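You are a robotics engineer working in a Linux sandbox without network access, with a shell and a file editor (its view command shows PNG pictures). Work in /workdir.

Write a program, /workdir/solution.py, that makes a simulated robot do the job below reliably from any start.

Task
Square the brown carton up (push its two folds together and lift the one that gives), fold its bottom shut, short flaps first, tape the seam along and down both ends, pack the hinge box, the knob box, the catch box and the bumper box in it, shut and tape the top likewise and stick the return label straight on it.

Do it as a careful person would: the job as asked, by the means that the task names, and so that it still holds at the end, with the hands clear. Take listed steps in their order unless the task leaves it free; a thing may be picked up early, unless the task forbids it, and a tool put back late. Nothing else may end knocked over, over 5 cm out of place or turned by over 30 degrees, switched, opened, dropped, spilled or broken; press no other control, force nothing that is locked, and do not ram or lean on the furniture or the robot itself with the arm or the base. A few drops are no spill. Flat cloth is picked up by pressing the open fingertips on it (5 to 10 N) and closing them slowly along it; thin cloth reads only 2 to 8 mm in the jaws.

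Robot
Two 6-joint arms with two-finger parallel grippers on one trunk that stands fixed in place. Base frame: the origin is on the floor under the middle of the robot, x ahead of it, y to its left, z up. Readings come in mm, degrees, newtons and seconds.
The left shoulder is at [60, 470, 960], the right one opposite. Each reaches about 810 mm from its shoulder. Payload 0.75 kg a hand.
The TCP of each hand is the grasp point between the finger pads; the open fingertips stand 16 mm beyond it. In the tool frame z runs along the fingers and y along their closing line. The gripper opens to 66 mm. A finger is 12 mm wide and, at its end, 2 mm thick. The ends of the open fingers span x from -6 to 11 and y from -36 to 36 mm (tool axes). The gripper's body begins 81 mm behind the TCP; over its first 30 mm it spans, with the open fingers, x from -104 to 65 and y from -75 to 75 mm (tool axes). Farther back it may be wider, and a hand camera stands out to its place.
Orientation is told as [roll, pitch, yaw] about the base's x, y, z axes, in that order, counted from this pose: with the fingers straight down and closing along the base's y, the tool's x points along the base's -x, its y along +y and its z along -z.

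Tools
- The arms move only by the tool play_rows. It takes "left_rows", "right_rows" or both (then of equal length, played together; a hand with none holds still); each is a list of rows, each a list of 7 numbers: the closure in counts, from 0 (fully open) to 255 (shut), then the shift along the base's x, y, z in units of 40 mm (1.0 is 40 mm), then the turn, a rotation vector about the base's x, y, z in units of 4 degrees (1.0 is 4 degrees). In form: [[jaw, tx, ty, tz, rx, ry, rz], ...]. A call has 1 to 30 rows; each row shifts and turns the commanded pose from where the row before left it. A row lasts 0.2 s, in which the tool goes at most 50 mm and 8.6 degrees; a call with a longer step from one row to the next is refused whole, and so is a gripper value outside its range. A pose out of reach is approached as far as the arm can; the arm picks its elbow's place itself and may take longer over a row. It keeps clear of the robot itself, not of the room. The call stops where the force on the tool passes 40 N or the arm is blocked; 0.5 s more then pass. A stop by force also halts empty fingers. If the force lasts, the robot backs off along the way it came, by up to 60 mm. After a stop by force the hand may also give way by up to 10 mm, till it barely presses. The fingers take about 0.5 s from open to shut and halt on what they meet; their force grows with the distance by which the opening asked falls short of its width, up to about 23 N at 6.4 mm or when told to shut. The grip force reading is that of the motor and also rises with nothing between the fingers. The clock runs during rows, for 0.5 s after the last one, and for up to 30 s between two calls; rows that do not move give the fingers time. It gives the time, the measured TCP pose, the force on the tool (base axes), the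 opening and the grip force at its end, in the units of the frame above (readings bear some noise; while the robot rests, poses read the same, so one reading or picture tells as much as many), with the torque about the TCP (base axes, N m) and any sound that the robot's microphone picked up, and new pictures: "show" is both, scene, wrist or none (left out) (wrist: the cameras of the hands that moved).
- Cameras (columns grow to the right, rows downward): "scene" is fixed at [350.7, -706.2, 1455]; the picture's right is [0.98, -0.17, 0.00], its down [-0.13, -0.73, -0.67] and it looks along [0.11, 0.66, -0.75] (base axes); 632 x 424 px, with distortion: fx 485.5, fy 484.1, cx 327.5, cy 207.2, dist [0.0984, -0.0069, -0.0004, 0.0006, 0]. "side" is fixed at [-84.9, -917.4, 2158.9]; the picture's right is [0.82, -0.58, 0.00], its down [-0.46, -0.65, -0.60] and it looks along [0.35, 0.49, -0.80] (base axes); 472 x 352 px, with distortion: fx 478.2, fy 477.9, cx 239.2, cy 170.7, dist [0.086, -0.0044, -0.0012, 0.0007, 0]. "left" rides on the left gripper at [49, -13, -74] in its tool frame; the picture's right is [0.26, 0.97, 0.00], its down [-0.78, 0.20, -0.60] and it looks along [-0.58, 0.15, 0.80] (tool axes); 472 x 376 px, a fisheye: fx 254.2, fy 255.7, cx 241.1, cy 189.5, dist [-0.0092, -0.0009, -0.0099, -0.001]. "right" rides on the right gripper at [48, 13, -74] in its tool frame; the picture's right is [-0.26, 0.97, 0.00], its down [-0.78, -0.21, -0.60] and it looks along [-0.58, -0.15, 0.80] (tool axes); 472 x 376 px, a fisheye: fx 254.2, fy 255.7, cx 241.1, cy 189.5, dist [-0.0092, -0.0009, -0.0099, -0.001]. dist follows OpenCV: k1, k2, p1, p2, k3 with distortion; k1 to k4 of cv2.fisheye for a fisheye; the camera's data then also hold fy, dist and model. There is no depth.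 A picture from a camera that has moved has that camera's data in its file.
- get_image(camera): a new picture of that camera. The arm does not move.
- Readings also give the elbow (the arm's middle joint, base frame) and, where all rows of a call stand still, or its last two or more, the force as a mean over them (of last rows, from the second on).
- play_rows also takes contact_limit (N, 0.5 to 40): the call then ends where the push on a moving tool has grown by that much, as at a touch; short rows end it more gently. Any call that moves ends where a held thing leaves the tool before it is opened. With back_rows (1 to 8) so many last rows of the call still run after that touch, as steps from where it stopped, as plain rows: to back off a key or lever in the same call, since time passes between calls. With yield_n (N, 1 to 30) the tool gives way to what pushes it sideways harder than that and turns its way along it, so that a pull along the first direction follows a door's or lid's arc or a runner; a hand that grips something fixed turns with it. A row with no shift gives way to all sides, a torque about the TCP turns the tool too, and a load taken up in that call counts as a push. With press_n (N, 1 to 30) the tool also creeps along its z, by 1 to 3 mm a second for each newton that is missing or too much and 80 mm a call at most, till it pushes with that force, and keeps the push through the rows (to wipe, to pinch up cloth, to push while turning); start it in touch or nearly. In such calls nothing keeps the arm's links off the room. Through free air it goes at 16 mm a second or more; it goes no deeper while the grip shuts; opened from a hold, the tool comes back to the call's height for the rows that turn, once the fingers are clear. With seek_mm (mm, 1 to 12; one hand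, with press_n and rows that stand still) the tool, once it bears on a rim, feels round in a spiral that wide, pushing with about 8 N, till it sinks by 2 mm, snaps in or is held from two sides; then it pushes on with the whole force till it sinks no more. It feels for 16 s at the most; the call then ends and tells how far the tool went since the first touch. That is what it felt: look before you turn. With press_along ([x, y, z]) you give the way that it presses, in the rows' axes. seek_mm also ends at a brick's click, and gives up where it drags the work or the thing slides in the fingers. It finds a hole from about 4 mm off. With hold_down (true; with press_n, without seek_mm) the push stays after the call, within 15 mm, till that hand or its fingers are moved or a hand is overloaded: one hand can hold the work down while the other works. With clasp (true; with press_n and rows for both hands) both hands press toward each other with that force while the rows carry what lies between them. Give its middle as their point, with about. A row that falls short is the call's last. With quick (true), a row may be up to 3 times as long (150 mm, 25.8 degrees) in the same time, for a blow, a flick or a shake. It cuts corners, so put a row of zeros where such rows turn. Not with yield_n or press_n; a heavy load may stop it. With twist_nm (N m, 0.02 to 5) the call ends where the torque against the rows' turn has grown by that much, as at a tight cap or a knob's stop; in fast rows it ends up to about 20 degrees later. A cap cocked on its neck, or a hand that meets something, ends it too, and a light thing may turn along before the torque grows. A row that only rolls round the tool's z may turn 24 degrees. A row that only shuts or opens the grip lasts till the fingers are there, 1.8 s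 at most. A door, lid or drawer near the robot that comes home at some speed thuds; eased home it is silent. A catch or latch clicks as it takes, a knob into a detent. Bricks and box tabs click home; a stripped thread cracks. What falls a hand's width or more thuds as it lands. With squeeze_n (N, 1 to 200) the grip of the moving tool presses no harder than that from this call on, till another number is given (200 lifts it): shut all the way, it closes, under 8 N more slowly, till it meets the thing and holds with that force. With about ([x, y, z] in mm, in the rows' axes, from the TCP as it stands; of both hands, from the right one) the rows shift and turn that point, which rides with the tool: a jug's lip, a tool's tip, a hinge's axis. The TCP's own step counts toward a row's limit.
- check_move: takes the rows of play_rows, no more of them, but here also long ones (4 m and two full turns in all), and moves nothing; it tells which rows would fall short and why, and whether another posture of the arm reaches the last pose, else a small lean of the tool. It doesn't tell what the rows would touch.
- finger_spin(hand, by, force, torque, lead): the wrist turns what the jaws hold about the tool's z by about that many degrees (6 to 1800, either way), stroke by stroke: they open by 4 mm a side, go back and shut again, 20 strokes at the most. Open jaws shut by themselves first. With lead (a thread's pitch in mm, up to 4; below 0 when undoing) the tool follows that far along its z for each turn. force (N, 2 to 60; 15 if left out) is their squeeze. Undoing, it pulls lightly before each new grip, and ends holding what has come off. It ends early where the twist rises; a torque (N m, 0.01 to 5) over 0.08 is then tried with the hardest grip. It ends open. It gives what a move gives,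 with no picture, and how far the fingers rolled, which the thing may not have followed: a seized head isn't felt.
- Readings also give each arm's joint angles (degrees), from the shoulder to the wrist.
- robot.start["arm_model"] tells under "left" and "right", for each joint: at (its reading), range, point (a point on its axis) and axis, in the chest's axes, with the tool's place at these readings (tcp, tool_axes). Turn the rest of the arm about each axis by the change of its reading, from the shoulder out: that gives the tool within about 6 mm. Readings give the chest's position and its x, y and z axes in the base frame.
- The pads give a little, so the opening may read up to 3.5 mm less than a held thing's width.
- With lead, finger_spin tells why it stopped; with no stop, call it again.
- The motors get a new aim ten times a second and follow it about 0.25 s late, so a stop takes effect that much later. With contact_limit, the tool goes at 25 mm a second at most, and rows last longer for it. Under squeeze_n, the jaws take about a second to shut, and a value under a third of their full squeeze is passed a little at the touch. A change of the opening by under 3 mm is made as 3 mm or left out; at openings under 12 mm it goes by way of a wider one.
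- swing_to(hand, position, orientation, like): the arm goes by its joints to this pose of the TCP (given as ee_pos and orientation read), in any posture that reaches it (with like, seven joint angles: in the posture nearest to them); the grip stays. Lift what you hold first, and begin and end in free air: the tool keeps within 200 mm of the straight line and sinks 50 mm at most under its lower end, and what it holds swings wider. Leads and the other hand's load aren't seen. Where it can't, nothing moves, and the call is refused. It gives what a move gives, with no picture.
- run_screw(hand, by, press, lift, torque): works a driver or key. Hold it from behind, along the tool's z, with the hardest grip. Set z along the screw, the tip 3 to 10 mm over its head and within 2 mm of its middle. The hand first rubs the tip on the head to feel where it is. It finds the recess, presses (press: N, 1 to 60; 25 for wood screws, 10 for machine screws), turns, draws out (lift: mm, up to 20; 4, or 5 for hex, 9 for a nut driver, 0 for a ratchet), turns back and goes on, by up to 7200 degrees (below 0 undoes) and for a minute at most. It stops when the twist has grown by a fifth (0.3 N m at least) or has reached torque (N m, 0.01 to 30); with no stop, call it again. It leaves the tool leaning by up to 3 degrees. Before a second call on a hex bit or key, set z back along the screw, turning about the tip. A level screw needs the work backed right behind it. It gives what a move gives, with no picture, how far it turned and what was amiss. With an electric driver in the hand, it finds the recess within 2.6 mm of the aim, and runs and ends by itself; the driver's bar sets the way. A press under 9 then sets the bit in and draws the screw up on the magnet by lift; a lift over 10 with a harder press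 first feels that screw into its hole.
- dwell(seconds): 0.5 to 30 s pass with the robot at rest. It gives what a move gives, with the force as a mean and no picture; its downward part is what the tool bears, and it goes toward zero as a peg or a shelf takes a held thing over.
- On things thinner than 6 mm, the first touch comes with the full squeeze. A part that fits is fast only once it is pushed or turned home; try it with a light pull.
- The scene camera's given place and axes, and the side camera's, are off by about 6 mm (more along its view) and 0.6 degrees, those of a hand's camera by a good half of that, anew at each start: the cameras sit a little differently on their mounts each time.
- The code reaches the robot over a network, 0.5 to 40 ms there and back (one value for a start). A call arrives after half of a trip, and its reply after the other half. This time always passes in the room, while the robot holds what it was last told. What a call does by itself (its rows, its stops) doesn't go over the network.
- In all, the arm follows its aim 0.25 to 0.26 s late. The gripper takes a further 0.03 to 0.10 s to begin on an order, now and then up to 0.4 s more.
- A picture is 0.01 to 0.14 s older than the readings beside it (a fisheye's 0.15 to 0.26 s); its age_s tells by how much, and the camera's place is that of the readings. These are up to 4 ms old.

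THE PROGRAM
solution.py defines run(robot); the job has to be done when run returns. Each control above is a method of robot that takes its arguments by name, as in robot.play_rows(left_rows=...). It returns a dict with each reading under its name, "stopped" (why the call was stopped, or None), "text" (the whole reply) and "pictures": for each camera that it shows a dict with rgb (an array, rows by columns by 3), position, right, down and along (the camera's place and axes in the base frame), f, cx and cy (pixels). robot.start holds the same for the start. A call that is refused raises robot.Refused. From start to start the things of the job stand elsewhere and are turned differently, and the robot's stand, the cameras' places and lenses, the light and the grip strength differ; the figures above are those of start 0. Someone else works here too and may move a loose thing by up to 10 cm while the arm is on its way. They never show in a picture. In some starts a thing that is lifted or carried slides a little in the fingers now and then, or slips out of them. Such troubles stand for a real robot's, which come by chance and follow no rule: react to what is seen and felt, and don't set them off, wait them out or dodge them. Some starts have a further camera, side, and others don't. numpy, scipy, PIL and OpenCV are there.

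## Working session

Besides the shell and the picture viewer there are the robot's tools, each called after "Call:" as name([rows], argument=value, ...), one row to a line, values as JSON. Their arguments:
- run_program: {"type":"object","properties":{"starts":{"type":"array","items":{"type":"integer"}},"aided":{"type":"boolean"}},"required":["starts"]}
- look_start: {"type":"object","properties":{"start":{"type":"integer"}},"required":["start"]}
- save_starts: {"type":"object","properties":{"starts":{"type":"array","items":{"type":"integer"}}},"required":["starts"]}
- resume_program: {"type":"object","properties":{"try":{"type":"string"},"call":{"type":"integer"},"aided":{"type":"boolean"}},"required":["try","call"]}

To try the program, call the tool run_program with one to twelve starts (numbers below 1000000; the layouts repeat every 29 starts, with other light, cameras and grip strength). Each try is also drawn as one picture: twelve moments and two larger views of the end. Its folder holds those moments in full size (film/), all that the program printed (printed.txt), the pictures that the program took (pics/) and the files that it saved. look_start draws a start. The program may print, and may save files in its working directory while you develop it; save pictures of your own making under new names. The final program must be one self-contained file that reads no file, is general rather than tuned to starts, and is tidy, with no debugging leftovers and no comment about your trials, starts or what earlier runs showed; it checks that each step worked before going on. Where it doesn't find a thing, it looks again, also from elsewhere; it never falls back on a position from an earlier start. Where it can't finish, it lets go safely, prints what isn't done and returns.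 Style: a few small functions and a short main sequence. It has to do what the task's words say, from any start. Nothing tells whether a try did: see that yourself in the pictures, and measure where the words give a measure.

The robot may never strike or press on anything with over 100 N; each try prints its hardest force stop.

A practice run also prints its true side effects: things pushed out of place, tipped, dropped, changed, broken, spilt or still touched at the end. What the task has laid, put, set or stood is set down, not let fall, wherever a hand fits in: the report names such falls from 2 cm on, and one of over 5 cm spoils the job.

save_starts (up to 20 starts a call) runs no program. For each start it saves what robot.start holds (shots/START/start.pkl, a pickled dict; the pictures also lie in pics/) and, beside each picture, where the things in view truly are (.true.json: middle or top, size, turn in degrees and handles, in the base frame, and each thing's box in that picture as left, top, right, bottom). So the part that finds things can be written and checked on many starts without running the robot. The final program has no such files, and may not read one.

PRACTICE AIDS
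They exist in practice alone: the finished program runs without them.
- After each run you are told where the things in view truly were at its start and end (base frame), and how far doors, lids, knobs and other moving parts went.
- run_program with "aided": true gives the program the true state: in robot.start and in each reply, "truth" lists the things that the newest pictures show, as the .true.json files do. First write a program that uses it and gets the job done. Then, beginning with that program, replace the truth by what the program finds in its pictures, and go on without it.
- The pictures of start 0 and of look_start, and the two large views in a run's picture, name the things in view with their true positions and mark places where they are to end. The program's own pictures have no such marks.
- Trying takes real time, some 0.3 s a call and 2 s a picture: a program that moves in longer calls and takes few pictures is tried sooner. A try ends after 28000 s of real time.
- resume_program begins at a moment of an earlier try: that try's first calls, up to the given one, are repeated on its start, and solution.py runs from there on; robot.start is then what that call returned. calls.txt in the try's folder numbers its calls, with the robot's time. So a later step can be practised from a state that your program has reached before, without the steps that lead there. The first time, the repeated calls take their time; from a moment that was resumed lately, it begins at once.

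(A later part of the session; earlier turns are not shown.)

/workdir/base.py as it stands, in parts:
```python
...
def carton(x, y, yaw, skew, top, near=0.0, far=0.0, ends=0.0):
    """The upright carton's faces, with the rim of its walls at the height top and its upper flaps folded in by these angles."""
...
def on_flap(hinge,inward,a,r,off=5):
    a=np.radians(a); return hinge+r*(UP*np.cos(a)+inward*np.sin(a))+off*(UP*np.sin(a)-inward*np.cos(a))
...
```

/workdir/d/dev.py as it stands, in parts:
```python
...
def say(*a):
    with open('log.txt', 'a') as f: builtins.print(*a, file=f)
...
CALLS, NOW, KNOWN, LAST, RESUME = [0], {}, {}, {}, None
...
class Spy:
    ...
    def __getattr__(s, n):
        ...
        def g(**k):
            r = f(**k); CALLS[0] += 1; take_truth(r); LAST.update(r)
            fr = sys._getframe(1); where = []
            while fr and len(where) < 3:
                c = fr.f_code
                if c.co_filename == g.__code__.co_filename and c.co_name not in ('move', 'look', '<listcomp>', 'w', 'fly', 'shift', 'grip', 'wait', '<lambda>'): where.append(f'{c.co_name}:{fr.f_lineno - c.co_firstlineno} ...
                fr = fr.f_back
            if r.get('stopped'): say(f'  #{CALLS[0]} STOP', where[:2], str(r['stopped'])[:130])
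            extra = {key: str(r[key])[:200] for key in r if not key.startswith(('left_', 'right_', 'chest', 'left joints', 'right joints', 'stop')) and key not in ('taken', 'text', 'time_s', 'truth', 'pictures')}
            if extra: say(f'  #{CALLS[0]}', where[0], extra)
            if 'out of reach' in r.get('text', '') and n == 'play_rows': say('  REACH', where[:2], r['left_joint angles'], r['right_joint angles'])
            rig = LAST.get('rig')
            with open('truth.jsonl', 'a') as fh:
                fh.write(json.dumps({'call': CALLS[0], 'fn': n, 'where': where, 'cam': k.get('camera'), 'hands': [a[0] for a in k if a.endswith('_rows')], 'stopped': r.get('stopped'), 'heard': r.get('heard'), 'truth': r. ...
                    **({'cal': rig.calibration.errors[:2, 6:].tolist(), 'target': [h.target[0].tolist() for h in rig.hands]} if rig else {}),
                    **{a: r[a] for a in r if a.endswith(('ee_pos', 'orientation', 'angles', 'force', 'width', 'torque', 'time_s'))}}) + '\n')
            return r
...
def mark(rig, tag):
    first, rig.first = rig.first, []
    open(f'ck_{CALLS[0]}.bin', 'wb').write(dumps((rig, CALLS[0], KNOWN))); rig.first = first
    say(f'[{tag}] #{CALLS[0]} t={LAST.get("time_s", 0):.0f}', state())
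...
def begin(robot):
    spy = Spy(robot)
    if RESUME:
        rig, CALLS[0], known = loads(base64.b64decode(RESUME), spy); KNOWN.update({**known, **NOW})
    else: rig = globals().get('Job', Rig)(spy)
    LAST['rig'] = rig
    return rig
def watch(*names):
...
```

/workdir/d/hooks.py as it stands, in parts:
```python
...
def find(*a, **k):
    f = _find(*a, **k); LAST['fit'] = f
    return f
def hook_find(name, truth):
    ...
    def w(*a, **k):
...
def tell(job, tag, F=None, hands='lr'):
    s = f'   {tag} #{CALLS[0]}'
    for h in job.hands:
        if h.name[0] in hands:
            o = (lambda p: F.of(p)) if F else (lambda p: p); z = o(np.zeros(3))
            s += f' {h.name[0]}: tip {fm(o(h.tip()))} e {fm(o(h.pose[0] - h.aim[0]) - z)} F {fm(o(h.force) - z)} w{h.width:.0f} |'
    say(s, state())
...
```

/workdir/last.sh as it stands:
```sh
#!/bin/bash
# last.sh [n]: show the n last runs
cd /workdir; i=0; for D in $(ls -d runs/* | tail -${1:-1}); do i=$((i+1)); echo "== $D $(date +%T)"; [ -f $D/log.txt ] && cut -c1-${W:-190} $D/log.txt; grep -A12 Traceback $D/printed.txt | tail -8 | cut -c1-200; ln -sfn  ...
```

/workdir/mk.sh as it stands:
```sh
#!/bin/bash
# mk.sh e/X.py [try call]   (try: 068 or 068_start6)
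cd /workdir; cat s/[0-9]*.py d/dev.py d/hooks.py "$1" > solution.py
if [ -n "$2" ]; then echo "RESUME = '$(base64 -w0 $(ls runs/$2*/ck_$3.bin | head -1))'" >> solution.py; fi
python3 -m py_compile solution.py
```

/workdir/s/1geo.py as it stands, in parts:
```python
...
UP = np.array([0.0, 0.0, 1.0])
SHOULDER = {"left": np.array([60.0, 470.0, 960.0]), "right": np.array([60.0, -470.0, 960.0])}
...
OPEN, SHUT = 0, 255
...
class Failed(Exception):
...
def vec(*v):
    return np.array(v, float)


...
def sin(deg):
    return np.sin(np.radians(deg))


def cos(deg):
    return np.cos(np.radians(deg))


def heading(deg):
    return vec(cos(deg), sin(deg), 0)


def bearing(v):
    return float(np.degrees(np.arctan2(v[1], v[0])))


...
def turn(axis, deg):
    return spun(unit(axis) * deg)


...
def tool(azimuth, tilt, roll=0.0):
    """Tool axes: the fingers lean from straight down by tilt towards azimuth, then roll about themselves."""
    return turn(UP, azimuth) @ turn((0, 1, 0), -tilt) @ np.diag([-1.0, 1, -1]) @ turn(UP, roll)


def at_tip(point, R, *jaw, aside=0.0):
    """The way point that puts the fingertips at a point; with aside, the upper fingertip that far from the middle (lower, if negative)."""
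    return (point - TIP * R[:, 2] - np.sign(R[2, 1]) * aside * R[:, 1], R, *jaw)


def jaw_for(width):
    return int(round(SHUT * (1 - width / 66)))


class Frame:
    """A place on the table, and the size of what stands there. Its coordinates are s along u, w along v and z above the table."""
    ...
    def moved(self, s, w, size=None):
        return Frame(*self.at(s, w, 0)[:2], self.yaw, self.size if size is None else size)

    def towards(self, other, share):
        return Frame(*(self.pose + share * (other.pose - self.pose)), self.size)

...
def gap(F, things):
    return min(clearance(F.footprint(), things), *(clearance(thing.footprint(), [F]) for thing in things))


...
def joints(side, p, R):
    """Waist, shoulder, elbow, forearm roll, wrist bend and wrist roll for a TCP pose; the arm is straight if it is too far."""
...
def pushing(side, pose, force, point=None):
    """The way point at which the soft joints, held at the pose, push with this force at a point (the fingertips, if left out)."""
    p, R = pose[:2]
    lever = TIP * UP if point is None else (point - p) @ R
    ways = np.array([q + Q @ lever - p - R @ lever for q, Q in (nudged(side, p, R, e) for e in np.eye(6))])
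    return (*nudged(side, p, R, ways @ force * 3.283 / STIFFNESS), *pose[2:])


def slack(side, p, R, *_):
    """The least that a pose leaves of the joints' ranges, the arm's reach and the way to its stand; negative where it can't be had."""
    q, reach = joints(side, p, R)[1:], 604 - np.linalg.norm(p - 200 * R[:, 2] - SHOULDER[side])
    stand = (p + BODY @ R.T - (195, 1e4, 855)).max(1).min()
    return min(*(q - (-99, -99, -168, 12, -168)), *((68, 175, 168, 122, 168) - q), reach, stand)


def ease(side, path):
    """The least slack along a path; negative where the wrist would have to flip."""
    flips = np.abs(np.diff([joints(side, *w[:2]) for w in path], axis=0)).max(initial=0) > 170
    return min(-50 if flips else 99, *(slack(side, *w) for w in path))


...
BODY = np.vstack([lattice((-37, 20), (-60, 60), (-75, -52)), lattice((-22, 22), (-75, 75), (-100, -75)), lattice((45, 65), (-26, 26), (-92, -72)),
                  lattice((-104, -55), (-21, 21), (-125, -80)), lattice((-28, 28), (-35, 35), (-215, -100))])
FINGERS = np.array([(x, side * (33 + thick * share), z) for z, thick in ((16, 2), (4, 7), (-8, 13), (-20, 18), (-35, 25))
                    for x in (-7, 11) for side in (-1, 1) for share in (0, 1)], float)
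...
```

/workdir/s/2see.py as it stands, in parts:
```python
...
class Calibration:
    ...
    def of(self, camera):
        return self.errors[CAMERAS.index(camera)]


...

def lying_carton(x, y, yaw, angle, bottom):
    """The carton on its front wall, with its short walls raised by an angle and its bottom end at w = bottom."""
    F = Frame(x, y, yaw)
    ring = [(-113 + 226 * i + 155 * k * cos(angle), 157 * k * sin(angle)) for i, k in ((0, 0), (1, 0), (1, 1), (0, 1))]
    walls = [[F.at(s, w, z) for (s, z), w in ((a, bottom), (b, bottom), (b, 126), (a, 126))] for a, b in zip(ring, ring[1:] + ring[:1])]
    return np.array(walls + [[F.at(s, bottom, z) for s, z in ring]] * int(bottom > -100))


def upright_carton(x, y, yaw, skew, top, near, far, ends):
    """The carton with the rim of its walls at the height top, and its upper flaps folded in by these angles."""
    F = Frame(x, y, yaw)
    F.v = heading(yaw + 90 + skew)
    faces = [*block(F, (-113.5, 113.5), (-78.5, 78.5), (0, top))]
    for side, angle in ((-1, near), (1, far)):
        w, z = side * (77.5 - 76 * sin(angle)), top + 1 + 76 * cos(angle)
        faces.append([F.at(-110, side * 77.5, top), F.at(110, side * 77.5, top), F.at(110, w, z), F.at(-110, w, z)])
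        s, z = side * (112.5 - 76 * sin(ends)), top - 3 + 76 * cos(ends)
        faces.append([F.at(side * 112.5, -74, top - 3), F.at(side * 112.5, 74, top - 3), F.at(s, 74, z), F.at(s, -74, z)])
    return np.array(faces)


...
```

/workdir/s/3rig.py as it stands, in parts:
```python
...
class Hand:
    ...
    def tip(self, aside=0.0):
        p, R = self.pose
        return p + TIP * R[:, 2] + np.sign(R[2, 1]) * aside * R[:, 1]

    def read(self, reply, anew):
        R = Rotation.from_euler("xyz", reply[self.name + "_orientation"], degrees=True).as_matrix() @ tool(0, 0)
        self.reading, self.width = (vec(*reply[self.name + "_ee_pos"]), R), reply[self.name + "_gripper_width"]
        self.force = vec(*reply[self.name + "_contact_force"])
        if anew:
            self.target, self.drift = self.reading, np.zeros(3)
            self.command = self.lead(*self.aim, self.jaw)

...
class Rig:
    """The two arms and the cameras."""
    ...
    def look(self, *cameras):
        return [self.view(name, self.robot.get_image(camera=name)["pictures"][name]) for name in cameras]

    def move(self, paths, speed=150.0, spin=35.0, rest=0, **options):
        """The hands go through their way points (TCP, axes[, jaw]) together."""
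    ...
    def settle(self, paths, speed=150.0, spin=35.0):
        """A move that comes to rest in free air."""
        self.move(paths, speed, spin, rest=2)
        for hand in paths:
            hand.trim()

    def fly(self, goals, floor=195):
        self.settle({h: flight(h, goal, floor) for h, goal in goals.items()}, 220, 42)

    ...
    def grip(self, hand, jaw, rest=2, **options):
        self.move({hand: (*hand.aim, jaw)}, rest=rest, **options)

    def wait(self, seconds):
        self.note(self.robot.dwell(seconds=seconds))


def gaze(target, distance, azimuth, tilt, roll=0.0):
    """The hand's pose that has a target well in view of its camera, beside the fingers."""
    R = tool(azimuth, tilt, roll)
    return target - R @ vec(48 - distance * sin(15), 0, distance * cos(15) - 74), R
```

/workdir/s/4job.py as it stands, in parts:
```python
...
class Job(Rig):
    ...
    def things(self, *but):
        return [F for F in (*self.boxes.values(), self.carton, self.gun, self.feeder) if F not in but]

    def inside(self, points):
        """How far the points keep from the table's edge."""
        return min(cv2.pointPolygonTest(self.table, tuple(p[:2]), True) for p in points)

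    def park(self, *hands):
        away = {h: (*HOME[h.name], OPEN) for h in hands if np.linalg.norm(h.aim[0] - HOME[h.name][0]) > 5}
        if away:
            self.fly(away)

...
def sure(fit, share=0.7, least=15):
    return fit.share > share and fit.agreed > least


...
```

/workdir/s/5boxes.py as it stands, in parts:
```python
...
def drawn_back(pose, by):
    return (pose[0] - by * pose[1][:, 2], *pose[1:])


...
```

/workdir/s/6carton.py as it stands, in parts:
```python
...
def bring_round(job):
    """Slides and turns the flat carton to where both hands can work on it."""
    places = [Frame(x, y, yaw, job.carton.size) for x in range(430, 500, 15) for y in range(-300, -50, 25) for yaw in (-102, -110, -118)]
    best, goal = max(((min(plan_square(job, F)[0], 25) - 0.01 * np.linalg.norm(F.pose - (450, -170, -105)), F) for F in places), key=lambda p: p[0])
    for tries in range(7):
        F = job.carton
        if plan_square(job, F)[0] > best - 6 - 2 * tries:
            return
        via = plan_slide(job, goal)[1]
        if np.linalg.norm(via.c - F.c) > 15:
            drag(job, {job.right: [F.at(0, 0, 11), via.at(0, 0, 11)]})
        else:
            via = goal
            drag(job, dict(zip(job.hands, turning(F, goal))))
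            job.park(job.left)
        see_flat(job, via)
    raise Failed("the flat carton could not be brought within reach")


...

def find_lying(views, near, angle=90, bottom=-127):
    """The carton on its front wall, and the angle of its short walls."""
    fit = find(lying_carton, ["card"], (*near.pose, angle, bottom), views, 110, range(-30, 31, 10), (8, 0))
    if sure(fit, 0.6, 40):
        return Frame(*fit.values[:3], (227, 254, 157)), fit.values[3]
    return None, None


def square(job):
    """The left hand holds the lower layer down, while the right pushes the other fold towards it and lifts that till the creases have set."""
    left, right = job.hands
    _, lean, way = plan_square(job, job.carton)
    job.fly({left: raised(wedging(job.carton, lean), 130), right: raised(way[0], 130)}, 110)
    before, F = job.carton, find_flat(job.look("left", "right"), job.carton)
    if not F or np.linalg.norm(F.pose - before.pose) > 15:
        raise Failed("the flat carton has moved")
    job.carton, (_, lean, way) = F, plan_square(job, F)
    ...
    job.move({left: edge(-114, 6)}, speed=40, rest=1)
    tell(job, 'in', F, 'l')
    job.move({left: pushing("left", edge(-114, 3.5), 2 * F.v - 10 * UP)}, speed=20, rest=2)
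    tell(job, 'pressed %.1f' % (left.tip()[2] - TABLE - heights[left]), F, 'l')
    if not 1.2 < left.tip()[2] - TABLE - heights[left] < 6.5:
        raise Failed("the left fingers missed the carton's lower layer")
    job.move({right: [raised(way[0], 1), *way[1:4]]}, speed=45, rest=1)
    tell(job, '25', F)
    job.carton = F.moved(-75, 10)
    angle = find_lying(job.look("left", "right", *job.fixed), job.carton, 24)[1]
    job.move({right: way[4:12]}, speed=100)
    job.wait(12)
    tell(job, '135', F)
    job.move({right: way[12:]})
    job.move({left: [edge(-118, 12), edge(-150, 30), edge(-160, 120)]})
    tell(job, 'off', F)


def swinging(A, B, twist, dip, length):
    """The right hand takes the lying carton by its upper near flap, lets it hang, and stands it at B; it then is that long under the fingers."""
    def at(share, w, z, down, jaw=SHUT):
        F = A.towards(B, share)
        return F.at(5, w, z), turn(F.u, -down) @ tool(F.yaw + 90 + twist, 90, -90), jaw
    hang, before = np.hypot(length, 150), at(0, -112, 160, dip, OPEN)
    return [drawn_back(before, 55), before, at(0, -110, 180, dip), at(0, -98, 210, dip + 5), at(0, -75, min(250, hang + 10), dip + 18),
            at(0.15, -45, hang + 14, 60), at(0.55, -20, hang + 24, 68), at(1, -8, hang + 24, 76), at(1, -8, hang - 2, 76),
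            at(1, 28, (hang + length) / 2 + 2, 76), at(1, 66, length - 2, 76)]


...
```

```bash
cd /workdir; for f in h2 h3 h4 h5 h6 h7 h10; do echo "# $f"; cat exp/$f.py | cut -c1-260; done; grep -n -A14 "^def gun_true" src/*.py | cut -d- -f3-; grep -n -A3 "^def low_finger" src/core.py
```

```text
# h2
def run(robot):
    rig=begin(robot); L,R=rig.left,rig.right
    F=standing(rig); F=Frame(*F.at(3.5,0,0)[:2],F.yaw); Z=179
    A=lambda s,w,z,jaw,az=20,t=45: at_tip(F.at(s,w,Z+z),tool(F.yaw-az,t),jaw)
    rig.move(left=A(0,0,70,OPEN,15),rest=2); L.trim()
    rig.move(left=[A(0,0,0,OPEN,15),A(0,0,-14,OPEN,15)],speed=60,show='wrist'); log(rig,'hold','l')
    for az in (0,-20,-40,0,40):
        rig.move(left=A(0,0,-14,OPEN,az),speed=60,spin=25); log(rig,az,'l')
    rig.move(left=[A(0,0,-30,OPEN,40)],speed=60); log(rig,'hard','l')
    for az in (0,-40):
        rig.move(left=A(0,0,-30,OPEN,az),speed=60,spin=25); log(rig,az,'l')
# h3
def run(robot):
    rig=begin(robot); L,R=rig.left,rig.right
    F=standing(rig); F=Frame(*F.at(3.5,0,0)[:2],F.yaw); Z=179
    A=lambda s,w,z,jaw,az=45,t=50: at_tip(F.at(s,w,Z+z),tool(F.yaw-az,t),jaw)
    def go(*ws,speed=40,**k):
        P=rolling(gun,F,Z); rig.move(right=[P(*w) for w in ws],speed=speed,spin=25,**k); gun.tell('go %s'%(ws[-1],),F); print('    T %.2f'%(vec(*rig.reply['right_ft_torque'])@F.v),R.width); return 'rip' in str(rig.reply.get('heard'))
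    rig.move(left=A(65,0,70,OPEN,30),rest=2); L.trim()
    rig.move(left=[A(65,0,30,OPEN,30),A(65,0,0,OPEN),A(65,0,-32,OPEN)],speed=60,show='wrist'); log(rig,'hold','l')
    F=standing(rig); F=Frame(*F.at(3.5,0,0)[:2],F.yaw)
    MEMO['gy']=-np.sign(R.R[:,1]@F.u); gun=Gun(rig,R)
    go((-60,25,0,0,0,-170),(-160,20,-5,0,0,-130),(-160,-20,-8),(-150,-50,-8),speed=120,show='scene'); gun.see(); R.trim()
    for f in (2,3,4,5,6,7):
        if go((-122,-50,-8,f),(-122,-42,-8,f),(-122,-50,-8,f)): break
    f+=0.5
    go((-122,-30,-8,f)); go((-122,-12,-8,f))
    go((-122,-6,-8,1.5)); go((-122,6,-5,1.5),(-116,14,0,1)); go((-100,12,8,0,10)); go((-80,12,8,0,10),show='scene')
# h4
def run(robot):
    rig=begin(robot); L,R=rig.left,rig.right
    F=Frame(*Frame(380,-86,-47).at(3.5,0,0)[:2],-47); Z=179
    A=lambda s,w,z,jaw,az=45,t=50: at_tip(F.at(s,w,Z+z),tool(F.yaw-az,t),jaw)
    def go(*ws,speed=40,**k):
        P=rolling(gun,F,Z); rig.move(right=[P(*w) for w in ws],speed=speed,spin=25,**k); gun.tell('go %s'%(ws[-1],),F); print('    T %.2f'%(vec(*rig.reply['right_ft_torque'])@F.v),R.width); return 'rip' in str(rig.reply.get('heard'))
    snap(rig,'scene'); gun=Gun(rig,R)
    go((-90,12,8,1,10)); go((-80,12,5,2,10)); go((-70,12,5,2,10),show='scene')
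    rig.move(left=[A(65,0,22,OPEN),A(40,75,25,SHUT,58,55),A(0,58,20,SHUT,58,55)],speed=80); log(rig,'aside','l')
    rig.move(left=A(0,58,-30,SHUT,58,55),speed=50,show='wrist'); log(rig,'back flap','l')
    for s in (-40,0,40,70): go((s,12,5,2,10))
    snap(rig,'scene')
# h5
def run(robot):
    rig=begin(robot); L,R=rig.left,rig.right
    F=Frame(*Frame(380,-86,-47).at(3.5,0,0)[:2],-47); Z=179
    A=lambda s,w,z,jaw,az=45,t=50: at_tip(F.at(s,w,Z+z),tool(F.yaw-az,t),jaw)
    def go(*ws,speed=40,**k):
        P=rolling(gun,F,Z); rig.move(right=[P(*w) for w in ws],speed=speed,spin=20,**k); gun.tell('go %s'%(ws[-1],),F); print('    T %.2f'%(vec(*rig.reply['right_ft_torque'])@F.v),R.width); return 'rip' in str(rig.reply.get('heard'))
    snap(rig,'scene'); gun=Gun(rig,R)
    go((85,12,20,0,9),(95,12,45,0,8)); go((112,12,50,0,8)); go((126,2,60,0,3)); go((134,-14,87)); go((122,-16,87,-7))
    go((122,-48,87,-7),show='scene'); go((124,-48,60,-2)); go((122,-46,32,-2)); go((190,-20,20),(200,40,10,0,0,-60),speed=70,show='scene')
    rig.move(left=[A(0,58,30,SHUT,58,55),A(-60,110,90,OPEN,40,45)],speed=80); log(rig,'off','l')
    put_gun(rig); snap(rig,'scene')
# h6
def run(robot):
    rig=begin(robot); L,R=rig.left,rig.right
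    F=Frame(*Frame(380,-86,-47).at(3.5,0,0)[:2],-47); Z=179
    A=lambda s,w,z,jaw,az=45,t=50: at_tip(F.at(s,w,Z+z),tool(F.yaw-az,t),jaw)
    def go(*ws,speed=40,**k):
        P=rolling(gun,F,Z); rig.move(right=[P(*w) for w in ws],speed=speed,spin=20,**k); gun.tell('go %s'%(ws[-1],),F); print('    T %.2f'%(vec(*rig.reply['right_ft_torque'])@F.v),R.width); return 'rip' in str(rig.reply.get('heard'))
    snap(rig,'scene'); gun=Gun(rig,R)
    go((100,12,8,0,10)); go((112,28,20),(135,20,60),(145,-10,87),show='scene'); R.trim(); gun.see()
    P0=rolling(gun,F,Z); R.aim,R.aim_R=R.p,R.R
    def go(*ws,speed=40,**k):
        rig.move(right=[(lambda p,Rr:(p+4.5*w[3]*F.u,Rr))(*gun.way(F.at(w[0],0,Z+w[1]),gun_axes(F.u,w[2]))) for w in ws],speed=speed,spin=20,**k); gun.tell('go %s'%(ws[-1],),F); print('    T %.2f'%(vec(*rig.reply['right_ft_torque'])@F.v),R.width)
    go((140,-20,87,0)); go((122,-20,87,-7)); go((122,-52,87,-7),show='scene'); go((150,-52,87,0),(170,-20,60,0),(190,50,20,0),speed=50,show='scene')
    rig.move(left=[A(0,58,30,SHUT,58,55),A(-60,110,90,OPEN,40,45)],speed=80); log(rig,'off','l')
    put_gun(rig); lay_down(rig,F,45); snap(rig,'scene')
    c,u=body(rig); print(c,bearing(u))
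    rig.move(left=flight(L,(vec(300,170,1080),tool(-45,30)),TABLE+200),speed=200,spin=42)
    stand_up(rig,Frame(*c[:2],bearing(u)),Frame(410,-100,-45),165)
# h7
def run(robot):
    rig=begin(robot); L,R=rig.left,rig.right
    F=Frame(*Frame(380,-86,-47).at(3.5,0,0)[:2],-47); to=45
    RL,RR=tool(F.yaw-10,34),tool(F.yaw+150,50)
    def both(*ws): return dict(left=[at_tip(F.at(-111-a,w,z),RL,SHUT) for a,b,w,z in ws],right=[at_tip(F.at(111+b,w,z),RR,SHUT) for a,b,w,z in ws])
    rig.move(**both((-3,-28,to,195)),spin=20)
    rig.move(**both((-3,-28,to,120)),speed=60); log(rig,'laid')
    rig.move(**both((5,5,to,120),(30,30,to,130),(40,40,to,220)),speed=80,show='both'); log(rig,'free')
    c,u=body(rig); print(c,bearing(u))
    rig.move(left=flight(L,(vec(300,170,1080),tool(-45,30)),TABLE+200),speed=200,spin=42)
    stand_up(rig,Frame(*c[:2],bearing(u)),Frame(410,-100,-45),165)
    rig.move(right=(vec(400,-330,1050),tool(45,30)),show='both'); log(rig,'end')
# h10
def run(robot):
    rig=begin(robot); L,R=rig.left,rig.right
    F=upright_frame(rig); z=99; tilt=20; sg={L:-1,R:1}
    def a(tag): T=truth(rig); print(tag,[T.get(n+' top flap',{}).get('now') for n in ('left','right','back','front')],fm(F.of(F.c+R.force)))
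    for deep in ([(38,-38,58)],[(35,-45,50)],[(35,-45,50),(31,-47,43)]):
        F=upright_frame(rig)
        Rs={h:pick(h.name,F.at(sg[h]*110,0,z),F.yaw+90+90*sg[h],tilt) for h in (L,R)}
        W=lambda h,d,up,w=66: low_finger(F.at(sg[h]*(109-d),0,z+up),Rs[h],-w/2,jaw_for(w))
        both=lambda ws: dict(left=[W(L,*w) for w in ws],right=[W(R,*w) for w in ws])
        rig.move(left=flight(L,W(L,-10,60),TABLE+z+100),right=flight(R,W(R,-10,60),TABLE+z+100),speed=200,spin=42); L.trim(); R.trim()
        rig.move(**both([(16,52),(37,41),(48,20),(49,3),(45,-15),(40,-35,62)]+deep),speed=70,show='wrist'); a('held')
        rig.note(rig.robot.dwell(seconds=15))
        rig.move(**both([(38,-35),(42,-15),(42,5),(22,38),(-10,60)]),speed=100,show='wrist'); a('off')
        Rs={L:tool(F.yaw-45,45),R:tool(F.yaw+90,42)}; s2={L:1,R:-1}
        V=lambda h,d,up: at_tip(F.at(0,s2[h]*(76-d),103+up),Rs[h],SHUT)
        b2=lambda l,r: dict(left=[V(L,*w) for w in l],right=[V(R,*w) for w in r])
        rig.move(left=flight(L,V(L,-30,95),TABLE+198),right=flight(R,V(R,-30,95),TABLE+198),speed=200,spin=42)
        rig.move(**b2([(-25,-3)],[(-20,62)]),speed=100); L.trim(); R.trim()
        rig.move(**b2([(-4,-3),(22,-3)],[(-4,62),(16,61)]),speed=50,rest=4,show='both'); a('push')
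        ok=truth(rig).get('back top flap',{}).get('now',0)>9
        rig.move(**b2([(-25,-3),(-30,95)],[(-20,62),(-30,95)]),speed=100,show='wrist'); a('free')
        if ok: break
src/dev.py:101:def gun_true(rig,hand):
    """roller centre and gun axes from the truth"""
    g=truth(rig).get('blue tape gun')
    if not g: return None
    c,h=vec(*g['centre']),vec(*g['handles'][0]); y=hand.R[:,1]*MEMO.get('gy',1)
    def res(r):
        G=Rotation.from_rotvec(r).as_matrix()
        ez=G[:,2]; ext=np.abs(G[2])@vec(307,125,58)
        return np.r_[G@HANDLE-(h-c), 10*(G[:,1]-y), np.degrees(np.arccos(ez[2]))-g['tilt'], 0.5*(ext-(g['foot_top_z'][1]-g['foot_top_z'][0]))]
    x=unit(c-h); y0=unit(y-(y@x)*x)
    G0=np.column_stack([x,y0,np.cross(x,y0)])@turn(UP,-10.6); r=least_squares(res,Rotation.from_matrix(G0).as_rotvec())
    G=Rotation.from_rotvec(r.x).as_matrix()
    return c+G@ROLLER,G
HANDLE=vec(-93.5,-17.5,0)
```

```bash
cd /workdir; python3 - <<'E'
p='s/6carton.py'; s=open(p).read()
s=s.replace('''    job.carton = F.moved(-75, 10)
    angle = find_lying(job.look("left", "right", *job.fixed), job.carton, 24)[1]
''','''    job.carton = F.moved(-75, 10, (227, 254, 157))
''')
a=s.index('def find_lying'); b=s.index('def square')
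s=s[:a]+s[b:]
a=s.index('def swinging'); s=s[:a].rstrip()+'\n'
open(p,'w').write(s)
E
cat > s/7flaps.py <<'E'


# ---------------------------------------------------------------- standing the carton up

def find_lying(views, near, end):
    """The squared carton on its front wall, with its far end this far from the middle of its walls."""
    fit = find(lambda x, y, yaw, angle: lying_carton(x, y, yaw, angle, end), ["card"], (*near.pose, 90), views, 130, range(-40, 41, 10), (8,))
    if sure(fit, 0.75, 40) and abs(fit.values[3] - 90) < 15:
        return Frame(*fit.values[:3], (227, 254, 157))


def find_upright(views, near, top, *states):
    """The standing carton, whose upper flaps (near, far, both ends) are about as in one of the states."""
    fit = max((find(upright_carton, ["card"], (*near.pose, 0, top, *state), views, 130, range(-40, 41, 10), (1.5, 1, 10, 10, 10), tries=1)
               for state in states), key=lambda fit: fit.score)
    if sure(fit, 0.7, 40):
        F = Frame(*fit.values[:2], fit.values[2] + fit.values[3] / 2, (227, 157, top))
        F.flaps = fit.values[5:]
        return F


def view_carton(job, height):
    """Pictures of the carton from its left end and from its near side."""
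    point = job.carton.at(0, 0, height - 60)
    job.fly({job.left: (*gaze(point, 370, -50, 35), OPEN), job.right: (*gaze(point, 370, 45, 28), OPEN)}, height + 40)
    return job.look("left", "right", *job.fixed)


def see_upright(job, top, *states):
    for _ in range(2):
        found = find_upright(view_carton(job, top + 76), job.carton, top, *states)
        if found:
            job.carton = found
            return found
        job.carton = job.carton.towards(job.spot, 1)
    raise Failed("the carton is not seen standing")


def work_spot(job):
    """Where both hands reach all of the standing carton, with room behind it to lay it down."""
    def worth(F):
        room, firm = gap(F.moved(0, 45, (250, 260, 0)), job.things(job.carton)), job.inside([F.at(-113, -78, 0)])
        return min(room, 10) + min(firm + 15, 0) - 0.1 * np.linalg.norm(F.pose - (400, -95, -45)) - 0.3 * max(np.linalg.norm(F.c - SHOULDER["left"]) - 705, 0)
    return max((Frame(x, y, -45, (227, 157, 0)) for x in range(350, 451, 10) for y in range(-175, -60, 10)), key=worth)


def swinging(A, B, twist, dip, length):
    """The right hand takes the lying carton by its upper near flap, lets it hang, and stands it at B; it then is that long under the fingers."""
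    def at(share, w, z, down, jaw=SHUT):
        F = A.towards(B, share)
        return F.at(5, w, z), turn(F.u, -down) @ tool(F.yaw + 90 + twist, 90, -90), jaw
    hang, before = np.hypot(length, 150), at(0, -112, 160, dip, OPEN)
    return [drawn_back(before, 55), before, at(0, -110, 180, dip), at(0, -98, 210, dip + 5), at(0, -75, min(250, hang + 10), dip + 18),
            at(0.15, -45, hang + 14, 60), at(0.55, -20, hang + 24, 68), at(1, -8, hang + 24, 76), at(1, -8, hang - 2, 76),
            at(1, 28, (hang + length) / 2 + 2, 76), at(1, 66, length - 2, 76)]


def plan_stand(A, B, length):
    ways = [(swinging(A, B, twist, dip, length), 0.2 * abs(dip - 25) + 0.1 * abs(twist - 10)) for twist in range(-20, 31, 10) for dip in (20, 30, 40)]
    return max(ways, key=lambda way: min(ease("right", way[0]), 15) - way[1])[0]


def stand_up(job, end):
    """Stands the lying carton on its far end, which is this far from the middle of its walls."""
    hand, length = job.right, 111 + end
    job.carton = find_lying(view_carton(job, 157), job.carton, end)
    way = plan_stand(job.carton, job.spot, length)
    job.fly({hand: way[0]}, 175)
    job.move({hand: way[1]}, speed=80)
    job.move({hand: way[2]}, speed=40, rest=2)
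    tell(job, 'pinched', job.carton, 'r')
    job.move({hand: way[3:8]}, speed=110)
    job.move({hand: way[8:]}, speed=70)
    job.grip(hand, jaw_for(33))
    job.settle({hand: drawn_back(hand.aim, 55)})
    job.carton = job.spot


# ---------------------------------------------------------------- folding the flaps

def fold_short_flaps(job, top, squeeze, seconds):
    """Each hand pushes a short flap over, and then squeezes it against its wall between the fingers till the crease has set."""
    F, ends = job.carton, dict(zip(job.hands, (-1, 1)))
    axes = {h: max((tool(F.yaw + 90 + 90 * end, 20, roll) for roll in (90, -90)), key=lambda R: -abs(joints(h.name, F.at(110 * end, 0, top), R)[5]))
            for h, end in ends.items()}

    def at(h, inwards, up, width=66):
        return at_tip(F.at(ends[h] * (109 - inwards), 0, top - 4 + up), axes[h], jaw_for(width), aside=width / 2)
    both = lambda *points: {h: [at(h, *p) for p in points] for h in ends}
    job.fly({h: at(h, -35, 55) for h in ends}, top + 95)
    job.move(both((-3, 55), (16, 52), (37, 41), (48, 20), (49, 3), (45, -15), (40, -35, 62)), speed=70)
    tell(job, 'over', F)
    job.move(both(*squeeze), speed=40, rest=3, squeeze_n=6)
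    job.wait(seconds)
    tell(job, 'held', F)
    job.settle(both((38, -35), (42, -15), (42, 5), (22, 38), (-35, 60)), 100)
    job.move({h: h.aim for h in ends}, rest=1, squeeze_n=200)


def fold_long_flaps(job, top):
    """While one hand backs the carton, the other pushes a long flap over; then both hold them down till the creases have set."""
    F, (left, right) = job.carton, job.hands
    far = lambda inwards, up: at_tip(F.at(0, 76 - inwards, top + up), tool(F.yaw - 45, 45), SHUT)
    near = lambda inwards, up: at_tip(F.at(0, inwards - 76, top + up), tool(F.yaw + 90, 42), SHUT)
    both = lambda fars, nears: {left: [far(*p) for p in fars], right: [near(*p) for p in nears]}
    job.fly({left: far(-30, 95), right: near(-30, 95)}, top + 95)
    job.settle(both([(-25, -3)], [(-20, 62)]), 100)
    job.move(both([(-4, -3), (22, -3), (14, -3)], [(-4, 62), (16, 61), (42, 54)]), speed=50)
    tell(job, 'near', F)
    job.move(both([(-22, -3), (-22, 62), (-10, 62), (-4, 62)], [(10, 62), (-20, 50), (-20, -3), (-4, -3)]), speed=100)
    for inwards in (45, 55, 65, 75):
        job.move(both([(inwards, 58)], [(-4, -3)]), speed=50)
        tell(job, 'far %d' % inwards, F)
        if F.of(left.tip())[1] < 48:
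            break
    job.move(both([(40, 56)] * 3 + [(52, 48), (52, 25), (48, -4)], [(-20, -3), (-20, 62), (15, 62), (44, 48), (48, 25), (48, -4)]), speed=80)
    job.wait(7)
    tell(job, 'held', F)
    job.settle(both([(45, 35), (15, 85)], [(45, 35), (15, 85)]), 100)
E
python3 - <<'E'
p='/workdir/s/2see.py'; s=open(p).read()
a=s.index('def lying_carton'); b=s.index('def upright_carton')
s=s[:a]+'''def lying_carton(x, y, yaw, angle, end):
    """The carton on its front wall, with its short walls raised by an angle and its far end at w = end."""
    F = Frame(x, y, yaw)
    ring = [(-113 + 226 * i + 155 * k * cos(angle), 157 * k * sin(angle)) for i, k in ((0, 0), (1, 0), (1, 1), (0, 1))]
    walls = [[F.at(s, w, z) for (s, z), w in ((a, end), (b, end), (b, -126), (a, -126))] for a, b in zip(ring, ring[1:] + ring[:1])]
    return np.array(walls + [[F.at(s, end, z) for s, z in ring]] * int(end < 100))


'''+s[b:]
open(p,'w').write(s)
E
cat >> d/hooks.py <<'E'
def _upright(*a):
    T = NOW
    for p, q in (('left wall', 'right wall'),):
        if p in T and q in T:
            p, q = vec(*T[p]['centre']), vec(*T[q]['centre']); return vec(*((p + q) / 2)[:2], bearing(q - p))
    t = KNOWN['inside']; return vec(*t['top'][:2], t['yaw'])
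hook_find('find_upright', _upright)
watch('fold_short_flaps', 'fold_long_flaps')
E
cat > e/a6.py <<'E'
def run(robot):
    job = begin(robot); job.spot = work_spot(job); say(job.spot.pose); stand_up(job, 127)
    see_upright(job, 177, (0, 0, 0)); fold_short_flaps(job, 177, [(35, -45, 50), (28, -48, 37), (21, -48, 24)], 10)
    see_upright(job, 177, (0, 0, 0), (0, 0, 95)); fold_long_flaps(job, 177)
    see_upright(job, 177, (0, 0, 90), (53, 53, 90)); mark(job, 'end')
E
./mk.sh e/a6.py 077 110
```

```text
(no output)
```

Call:
resume_program(try="077_start16", call=110, aided=true)

```text
start 16: the program crashed; ended at 248 s after 6 calls; force stops 0; side effects: none; picture: runs/078_start16/film.png
truly, at the start (base frame, mm): brown carton middle [363.0, -314.0, 742.0], turned -68.0 degrees; hinge box middle [572.0, -130.0, 755.0], turned 54.0 degrees; brown carton inside top [322.0, -331.0, 818.0], turned -68.0 degrees; knob box middle [420.0, -51.0, 760.0], turned 133.0 degrees; catch box middle [406.0, 128.0, 754.0], turned -17.0 degrees; bumper box middle [292.0, -99.0, 752.0], turned 52.0 degrees; return label middle [530.0, 22.0, 815.0], turned -102.0 degrees; brown carton left wall middle [350.0, -282.0, 748.0], turned to 2.0 degrees (shut 90.0, open 0.0); brown carton left bottom flap middle [271.0, -314.0, 748.0], turned to 0.0 degrees (shut 90.0, open 0.0); brown carton front bottom flap middle [281.0, -348.0, 742.0], turned to 0.0 degrees (shut 90.0, open 0.0); brown carton back wall middle [420.0, -453.0, 751.0], turned to 178.0 degrees (shut 90.0, open 0.0); brown carton left top flap middle [428.0, -249.0, 748.0], turned to 0.0 degrees (shut 90.0, open 0.0); brown carton front top flap middle [445.0, -280.0, 742.0], turned to 0.0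 degrees (shut 90.0, open 0.0); brown carton back bottom flap middle [338.0, -487.0, 751.0], turned to 0.0 degrees (shut 90.0, open 0.0); brown carton back top flap middle [503.0, -419.0, 751.0], turned to 0.0 degrees (shut 90.0, open 0.0); brown carton right wall middle [434.0, -486.0, 744.0], turned to 2.0 degrees (shut 90.0, open 0.0)
truly, at the end (base frame, mm): brown carton middle [471.0, -218.0, 742.0], turned -120.0 degrees; hinge box middle [557.0, 192.0, 755.0], turned 90.0 degrees; knob box middle [377.0, 191.0, 760.0], turned 90.0 degrees; catch box middle [287.0, 197.0, 754.0], turned 89.0 degrees; bumper box middle [468.0, 209.0, 752.0], turned -90.0 degrees; return label middle [530.0, 22.0, 815.0], turned -102.0 degrees; brown carton back bottom flap middle [397.0, -169.0, 896.0], turned to -1.1 degrees (shut 90.0, open 0.0); brown carton back wall middle [474.0, -214.0, 895.0], turned to 88.3 degrees (shut 90.0, open 0.0); brown carton right bottom flap middle [343.0, -269.0, 819.0], turned to 1.5 degrees (shut 90.0, open 0.0); brown carton right wall middle [416.0, -312.0, 819.0], turned to 91.7 degrees (shut 90.0, open 0.0); brown carton back top flap middle [550.0, -258.0, 895.0], turned to 0.0 degrees (shut 90.0, open 0.0); brown carton left bottom flap middle [455.0, -77.0, 819.0], turned to 0.9 degrees (shut 90.0, open 0.0); brown carton front bottom flap middle [394.0, -173.0, 742.0], turned to -0.1 degrees (shut 90.0, open 0.0); brown carton left wall middle [528.0, -119.0, 819.0], turned to 91.7 degrees (shut 90.0, open 0.0); brown carton right top flap middle [490.0, -355.0, 818.0], turned to -0.0 degrees (shut 90.0, open 0.0); brown carton left top flap middle [602.0, -162.0, 819.0], turned to 0.0 degrees (shut 90.0, open 0.0)
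truly, parts that move: brown carton left wall turns from 90 (shut) to 0 (open) degrees: 2 at the start, 2 to 134.9 on the way, 91.7 at the end; brown carton left bottom flap turns from 90 (shut) to 0 (open) degrees: 0 at the start, 0 to 12.1 on the way, 0.9 at the end; brown carton front bottom flap turns from 90 (shut) to 0 (open) degrees: 0 at the start, -4.6 to 0.2 on the way, -0.1 at the end; brown carton back wall turns from 90 (shut) to 0 (open) degrees: 178 at the start, 45.1 to 178 on the way, 88.3 at the end; brown carton left top flap turns from 90 (shut) to 0 (open) degrees: 0 at the start, 0 to 0 on the way, 0 at the end; brown carton front top flap turns from 90 (shut) to 0 (open) degrees: 0 at the start, 0 to 0.9 on the way, 0.9 at the end; brown carton back bottom flap turns from 90 (shut) to 0 (open) degrees: 0 at the start, -7.1 to 0 on the way, -1.1 at the end; brown carton back top flap turns from 90 (shut) to 0 (open) degrees: 0 at the start, 0 to 0 on the way, 0 at the end
Traceback (most recent call last):
  File "solution.py", line 1141, in run
    job = begin(robot); job.spot = work_spot(job); say(job.spot.pose); stand_up(job, 127)
                                                                       ~~~~~~~~^^^^^^^^^^
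  File "solution.py", line 1079, in w
    try: return f(rig, *a, **k)
                ~^^^^^^^^^^^^^^
  File "solution.py", line 958, in stand_up
    job.fly({hand: way[0]}, 175)
    ~~~~~~~^^^^^^^^^^^^^^^^^^^^^
  File "solution.py", line 530, in fly
    self.settle({h: flight(h, goal, floor) for h, goal in goals.items()}, 220, 42)
    ~~~~~~~~~~~^^^^^^^^^^^^^^^^^^^^^^^^^^^^^^^^^^^^^^^^^^^^^^^^^^^^^^^^^^^^^^^^^^^
  File "solution.py", line 525, in settle
    self.move(paths, speed, spin, rest=2)
    ~~~~~~~~~^^^^^^^^^^^^^^^^^^^^^^^^^^^^
  File "solution.py", line 521, in move
    raise Failed(f"a move was stopped: {stop}")
<run_path>.Failed: a move was stopped: stopped in row 16 (right hand): the arm was blocked (hand on the other arm); the commanded pose is now the measured one
```

```bash
cd /workdir; ./last.sh
```

```text
== runs/078_start16 23:34:22
[ 350. -145.  -45.]
  #115_1 lying  479,-210,-120 err 8,8,0 0.93/192 90
  #116 STOP ['settle:2', 'stand_up:5'] stopped in row 16 (right hand): the arm was blocked (hand on the other arm); the commanded pose is now the measured one
  FAILED stand_up a move was stopped: stopped in row 16 (right hand): the arm was blocked (hand on the other arm); the commanded pose is now the measured one
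[stand_up] #116 t=248  lw=92 carton:471,-218,742 y-120
  File "solution.py", line 1141, in run
    job = begin(robot); job.spot = work_spot(job); say(job.spot.pose); stand_up(job, 127)
                                                                       ~~~~~~~~^^^^^^^^^^
  File "solution.py", line 1079, in w
    try: return f(rig, *a, **k)
                ~^^^^^^^^^^^^^^
  File "solution.py", line 958, in stand_up
    job.fly({hand: way[0]}, 175)
```

```bash
cd /workdir; python3 - <<'E'
p='s/7flaps.py'; s=open(p).read()
s=s.replace("F.moved(0, 45, (250, 260, 0))","F.moved(0, 25, (250, 220, 0))")
s=s.replace("    job.fly({hand: way[0]}, 175)\n","    job.park(job.left)\n    job.fly({hand: way[0]}, 175)\n")
open(p,'w').write(s)
E
cat >> d/hooks.py <<'E'
from scipy.spatial import cKDTree
def _arm(name, p, R, jaw=0):
    q = joints(name, p, R); e = SHOULDER[name] + 305.9 * (sin(q[1] + 11.3) * heading(q[0]) + cos(q[1] + 11.3) * UP); w = p - 200 * R[:, 2]
    fore = np.array([w + k * (e - w) + 28 * d for k in np.linspace(0, 1, 10) for d in np.r_[np.eye(3), -np.eye(3)]])
    return np.vstack([p + np.vstack([BODY, FINGERS - np.sign(FINGERS[:, 1:2]) * vec(0, 33 * jaw / 255, 0)]) @ R.T, fore])
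_move = Rig.move
def _checked(job, paths, *a, **k):
    P = {h: paths.get(h, (*h.aim, h.jaw)) for h in job.hands}; P = {h: [w] if isinstance(w, tuple) else w for h, w in P.items()}; least = (99, 0); sl = (99, 0, 0)
    for i in range(max(map(len, P.values()))):
        W = {h: (*w[min(i, len(w) - 1)], h.jaw)[:3] for h, w in P.items()}
        A, B = (_arm(h.name, *W[h]) for h in job.hands); least = min(least, (int(cKDTree(A).query(B)[0].min()), i))
        sl = min(sl, *((int(slack(h.name, *W[h])), h.name[0], i) for h in paths))
    if least[0] < 18 or sl[0] < 1: say(f'  #{CALLS[0] + 1} !! hands', least, 'slack', sl)
    return _move(job, paths, *a, **k)
Rig.move = _checked
E
sed -i "s/'shift', 'grip', 'wait', '<lambda>')/'shift', 'grip', 'wait', '<lambda>', '_checked', 'settle')/" d/dev.py; ./mk.sh e/a6.py 077 110
```

```text
(no output)
```

Call:
resume_program(try="077_start16", call=110, aided=true)

```text
start 16: the program ran to its end; ended at 329 s after 45 calls; force stops 0; side effects: none; picture: runs/079_start16/film.png
truly, at the start (base frame, mm): brown carton middle [363.0, -314.0, 742.0], turned -68.0 degrees; hinge box middle [572.0, -130.0, 755.0], turned 54.0 degrees; brown carton inside top [322.0, -331.0, 818.0], turned -68.0 degrees; knob box middle [420.0, -51.0, 760.0], turned 133.0 degrees; catch box middle [406.0, 128.0, 754.0], turned -17.0 degrees; bumper box middle [292.0, -99.0, 752.0], turned 52.0 degrees; return label middle [530.0, 22.0, 815.0], turned -102.0 degrees; brown carton left wall middle [350.0, -282.0, 748.0], turned to 2.0 degrees (shut 90.0, open 0.0); brown carton left bottom flap middle [271.0, -314.0, 748.0], turned to 0.0 degrees (shut 90.0, open 0.0); brown carton front bottom flap middle [281.0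, -348.0, 742.0], turned to 0.0 degrees (shut 90.0, open 0.0); brown carton back wall middle [420.0, -453.0, 751.0], turned to 178.0 degrees (shut 90.0, open 0.0); brown carton left top flap middle [428.0, -249.0, 748.0], turned to 0.0 degrees (shut 90.0, open 0.0); brown carton front top flap middle [445.0, -280.0, 742.0], turned to 0.0 degrees (shut 90.0, open 0.0); brown carton back bottom flap middle [338.0, -487.0, 751.0], turned to 0.0 degrees (shut 90.0, open 0.0); brown carton back top flap middle [503.0, -419.0, 751.0], turned to 0.0 degrees (shut 90.0, open 0.0); brown carton right wall middle [434.0, -486.0, 744.0], turned to 2.0 degrees (shut 90.0, open 0.0)
truly, at the end (base frame, mm): brown carton middle [312.0, -172.0, 866.0], turned -51.0 degrees; hinge box middle [557.0, 192.0, 755.0], turned 90.0 degrees; brown carton inside top [372.0, -124.0, 911.0], turned -51.0 degrees; knob box middle [377.0, 191.0, 760.0], turned 90.0 degrees; catch box middle [287.0, 197.0, 754.0], turned 89.0 degrees; bumper box middle [468.0, 209.0, 752.0], turned -90.0 degrees; return label middle [530.0, 22.0, 815.0], turned -102.0 degrees; brown carton front bottom flap middle [336.0, -153.0, 940.0], turned to 52.6 degrees (shut 90.0, open 0.0); brown carton left bottom flap middle [327.0, -69.0, 910.0], turned to 94.7 degrees (shut 90.0, open 0.0); brown carton left wall middle [304.0, -38.0, 866.0], turned to 88.5 degrees (shut 90.0, open 0.0); brown carton back bottom flap middle [411.0, -98.0, 940.0], turned to 52.5 degrees (shut 90.0, open 0.0); brown carton right bottom flap middle [420.0, -183.0, 910.0], turned to 95.0 degrees (shut 90.0, open 0.0); brown carton back wall middle [435.0, -79.0, 866.0], turned to 91.5 degrees (shut 90.0, open 0.0); brown carton right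 wall middle [444.0, -213.0, 866.0], turned to 88.5 degrees (shut 90.0, open 0.0); brown carton left top flap middle [304.0, -38.0, 781.0], turned to -0.0 degrees (shut 90.0, open 0.0); brown carton front top flap middle [313.0, -171.0, 778.0], turned to 1.8 degrees (shut 90.0, open 0.0)
truly, parts that move: brown carton left wall turns from 90 (shut) to 0 (open) degrees: 2 at the start, 2 to 91.7 on the way, 88.5 at the end; brown carton left bottom flap turns from 90 (shut) to 0 (open) degrees: 0 at the start, 0 to 156.7 on the way, 94.7 at the end; brown carton front bottom flap turns from 90 (shut) to 0 (open) degrees: 0 at the start, -0.1 to 90.5 on the way, 52.6 at the end; brown carton back wall turns from 90 (shut) to 0 (open) degrees: 178 at the start, 88.3 to 178 on the way, 91.5 at the end; brown carton left top flap turns from 90 (shut) to 0 (open) degrees: 0 at the start, 0 to 0 on the way, -0 at the end; brown carton front top flap turns from 90 (shut) to 0 (open) degrees: 0 at the start, -0.5 to 2.9 on the way, 1.8 at the end; brown carton back bottom flap turns from 90 (shut) to 0 (open) degrees: 0 at the start, -11.5 to 90.5 on the way, 52.5 at the end; brown carton back top flap turns from 90 (shut) to 0 (open) degrees: 0 at the start, 0 to 15.8 on the way, 4.9 at the end
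```

```bash
cd /workdir; ./last.sh
```

```text
== runs/079_start16 23:39:01
[ 370. -115.  -45.]
  #115_1 lying  479,-210,-120 err 8,8,0 0.92/192 90
   pinched #119 r: tip 2,-94,176 e -1,1,2 F -5,-0,-3 w3 |  Kbf=-12 lw=90 carton:462,-211,749 y-121 t5
[stand_up] #123 t=265  lw=90 carton:314,-179,866 y-45 t90 inside:368,-125,911 y-45
  #128_2 upright  374,-119,-44 err 5,5,1 0.94/215 -0,177,0,0,0
   over #130 l: tip -96,-0,132 e 2,-0,5 F 1,-1,6 w62 | r: tip 96,3,131 e -2,3,3 F -1,0,6 w62 |  lbf=128 lw=88 rbf=123 carton:315,-181,866 y-44 t90 inside:367,-126,911 y-44
   held #132 l: tip -100,-1,123 e -1,-1,2 F 3,-2,1 w25 | r: tip 103,2,123 e 3,2,2 F 0,-0,-1 w24 |  lbf=157 lw=88 rbf=158 carton:313,-181,869 y-43 t90 inside:365,-124,913 y-43
[fold_short_flaps] #134 t=293  lbf=95 lw=88 rbf=96 carton:314,-181,866 y-43 t90 inside:367,-125,911 y-43
  #139_3 upright  373,-122,-43 err 4,4,-0 0.93/237 -1,177,1,-0,95
   near #142 l: tip 8,89,174 e 7,26,-0 F 1,6,1 w0 | r: tip 2,-37,228 e 1,-3,-3 F 0,-11,1 w0 |  Kbf=5 fbf=38 lbf=95 lw=88 rbf=95 carton:339,-195,871 y-34 t92 inside:383,-130,913 y-34
  #143 !! hands (99, 0) slack (-3, 'r', 2)
  #144 !! hands (80, 0) slack (-3, 'r', 0)
   far 45 #144 l: tip 11,69,238 e 11,37,3 F -8,8,1 w0 | r: tip 1,-80,173 e 1,0,-1 F 1,-7,1 w0 |  Kbf=14 fbf=16 lbf=95 lw=87 rbf=95 carton:333,-190,866 y-40 t88 inside:381,-133,914 y-40
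  #145 !! hands (71, 0) slack (-3, 'r', 0)
   far 55 #145 l: tip 14,63,238 e 14,41,3 F -8,7,1 w0 | r: tip 0,-80,172 e 0,0,-1 F -0,-8,1 w0 |  Kbf=19 fbf=16 lbf=95 lw=87 rbf=95 carton:332,-189,866 y-42 t87 inside:381,-133,915 y-42
  #146 !! hands (63, 0) slack (-3, 'r', 0)
   far 65 #146 l: tip 14,53,239 e 14,41,4 F -7,8,1 w0 | r: tip 1,-80,172 e 1,0,-2 F 1,-10,1 w0 |  Kbf=26 fbf=16 lbf=95 lw=88 rbf=95 carton:330,-186,866 y-44 t85 inside:380,-133,917 y-44
  #147 !! hands (55, 0) slack (-3, 'r', 0)
   far 75 #147 l: tip 17,50,239 e 16,48,4 F -8,9,1 w0 | r: tip 0,-80,172 e 0,0,-2 F 0,-9,0 w0 |  Kbf=29 fbf=16 lbf=95 lw=87 rbf=95 carton:330,-185,866 y-45 t84 inside:380,-134,918 y-45
  #148 !! hands (20, 4) slack (-3, 'r', 0)
   held #149 l: tip 6,36,183 e 6,8,10 F 3,1,9 w0 | r: tip -0,-22,182 e -0,6,9 F -0,-2,13 w0 |  Kbf=90 Ktf=16 fbf=90 ftf=2 lbf=95 lw=88 rbf=95 carton:318,-167,866 y-52 t91 inside:379,-120,910
[fold_long_flaps] #150 t=326  Kbf=52 Ktf=5 fbf=53 ftf=2 lbf=95 lw=88 rbf=95 carton:312,-172,866 y-51 t90 inside:372,-124,911 y-51
  #155_4 upright  378,-119,-51 err 4,7,0 0.93/262 -0,177,53,51,90
[end] #155 t=329  Kbf=52 fbf=53 ftf=2 lbf=95 lw=88 rbf=95 carton:312,-172,866 y-51 t90 inside:372,-124,911 y-51
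```

```bash
cd /workdir; python3 - <<'E'
p='s/7flaps.py'; s=open(p).read()
a=s.index('def fold_long_flaps')
s=s[:a]+'''def on_flap(F, hand, angle, radius, force=0.0):
    """The shut fingertips on the outside of the far (left hand) or near (right hand) long flap, bent in by an angle."""
    side, R = (1, tool(F.yaw - 45, 45)) if hand.name == "left" else (-1, tool(F.yaw + 90, 38))
    along, into = cos(angle) * UP - side * sin(angle) * F.v, -sin(angle) * UP - side * cos(angle) * F.v
    return pushing(hand.name, at_tip(F.at(0, side * 76.5, F.size[2]) + radius * along - 4 * into, R, SHUT), force * into)


def fold_long_flaps(job, top):
    """Both hands push the long flaps over together, and hold them down till the creases have set."""
    F = job.carton
    both = lambda *points: {h: [on_flap(F, h, *p) for p in points] for h in job.hands}
    job.fly({h: on_flap(F, h, -20, 66) for h in job.hands}, top + 95)
    for p in ((0, 60, 0), (10, 60, 4)), ((25, 60, 6),), ((45, 58, 6.5),), ((65, 54, 7),), ((80, 50, 8), (93, 50, 10)):
        job.move(both(*p), speed=60)
        tell(job, str(p[-1]), F)
    job.wait(7)
    tell(job, 'held', F)
    job.settle(both((80, 50, 5), (60, 56), (40, 66), (25, 95)), 100)
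'''
open(p,'w').write(s)
E
cat > e/a7.py <<'E'
def run(robot):
    job = begin(robot)
    see_upright(job, 177, (0, 0, 0), (0, 0, 95)); fold_long_flaps(job, 177)
    see_upright(job, 177, (0, 0, 90), (53, 53, 90)); mark(job, 'end')
E
./mk.sh e/a7.py 079 134
```

```text
(no output)
```

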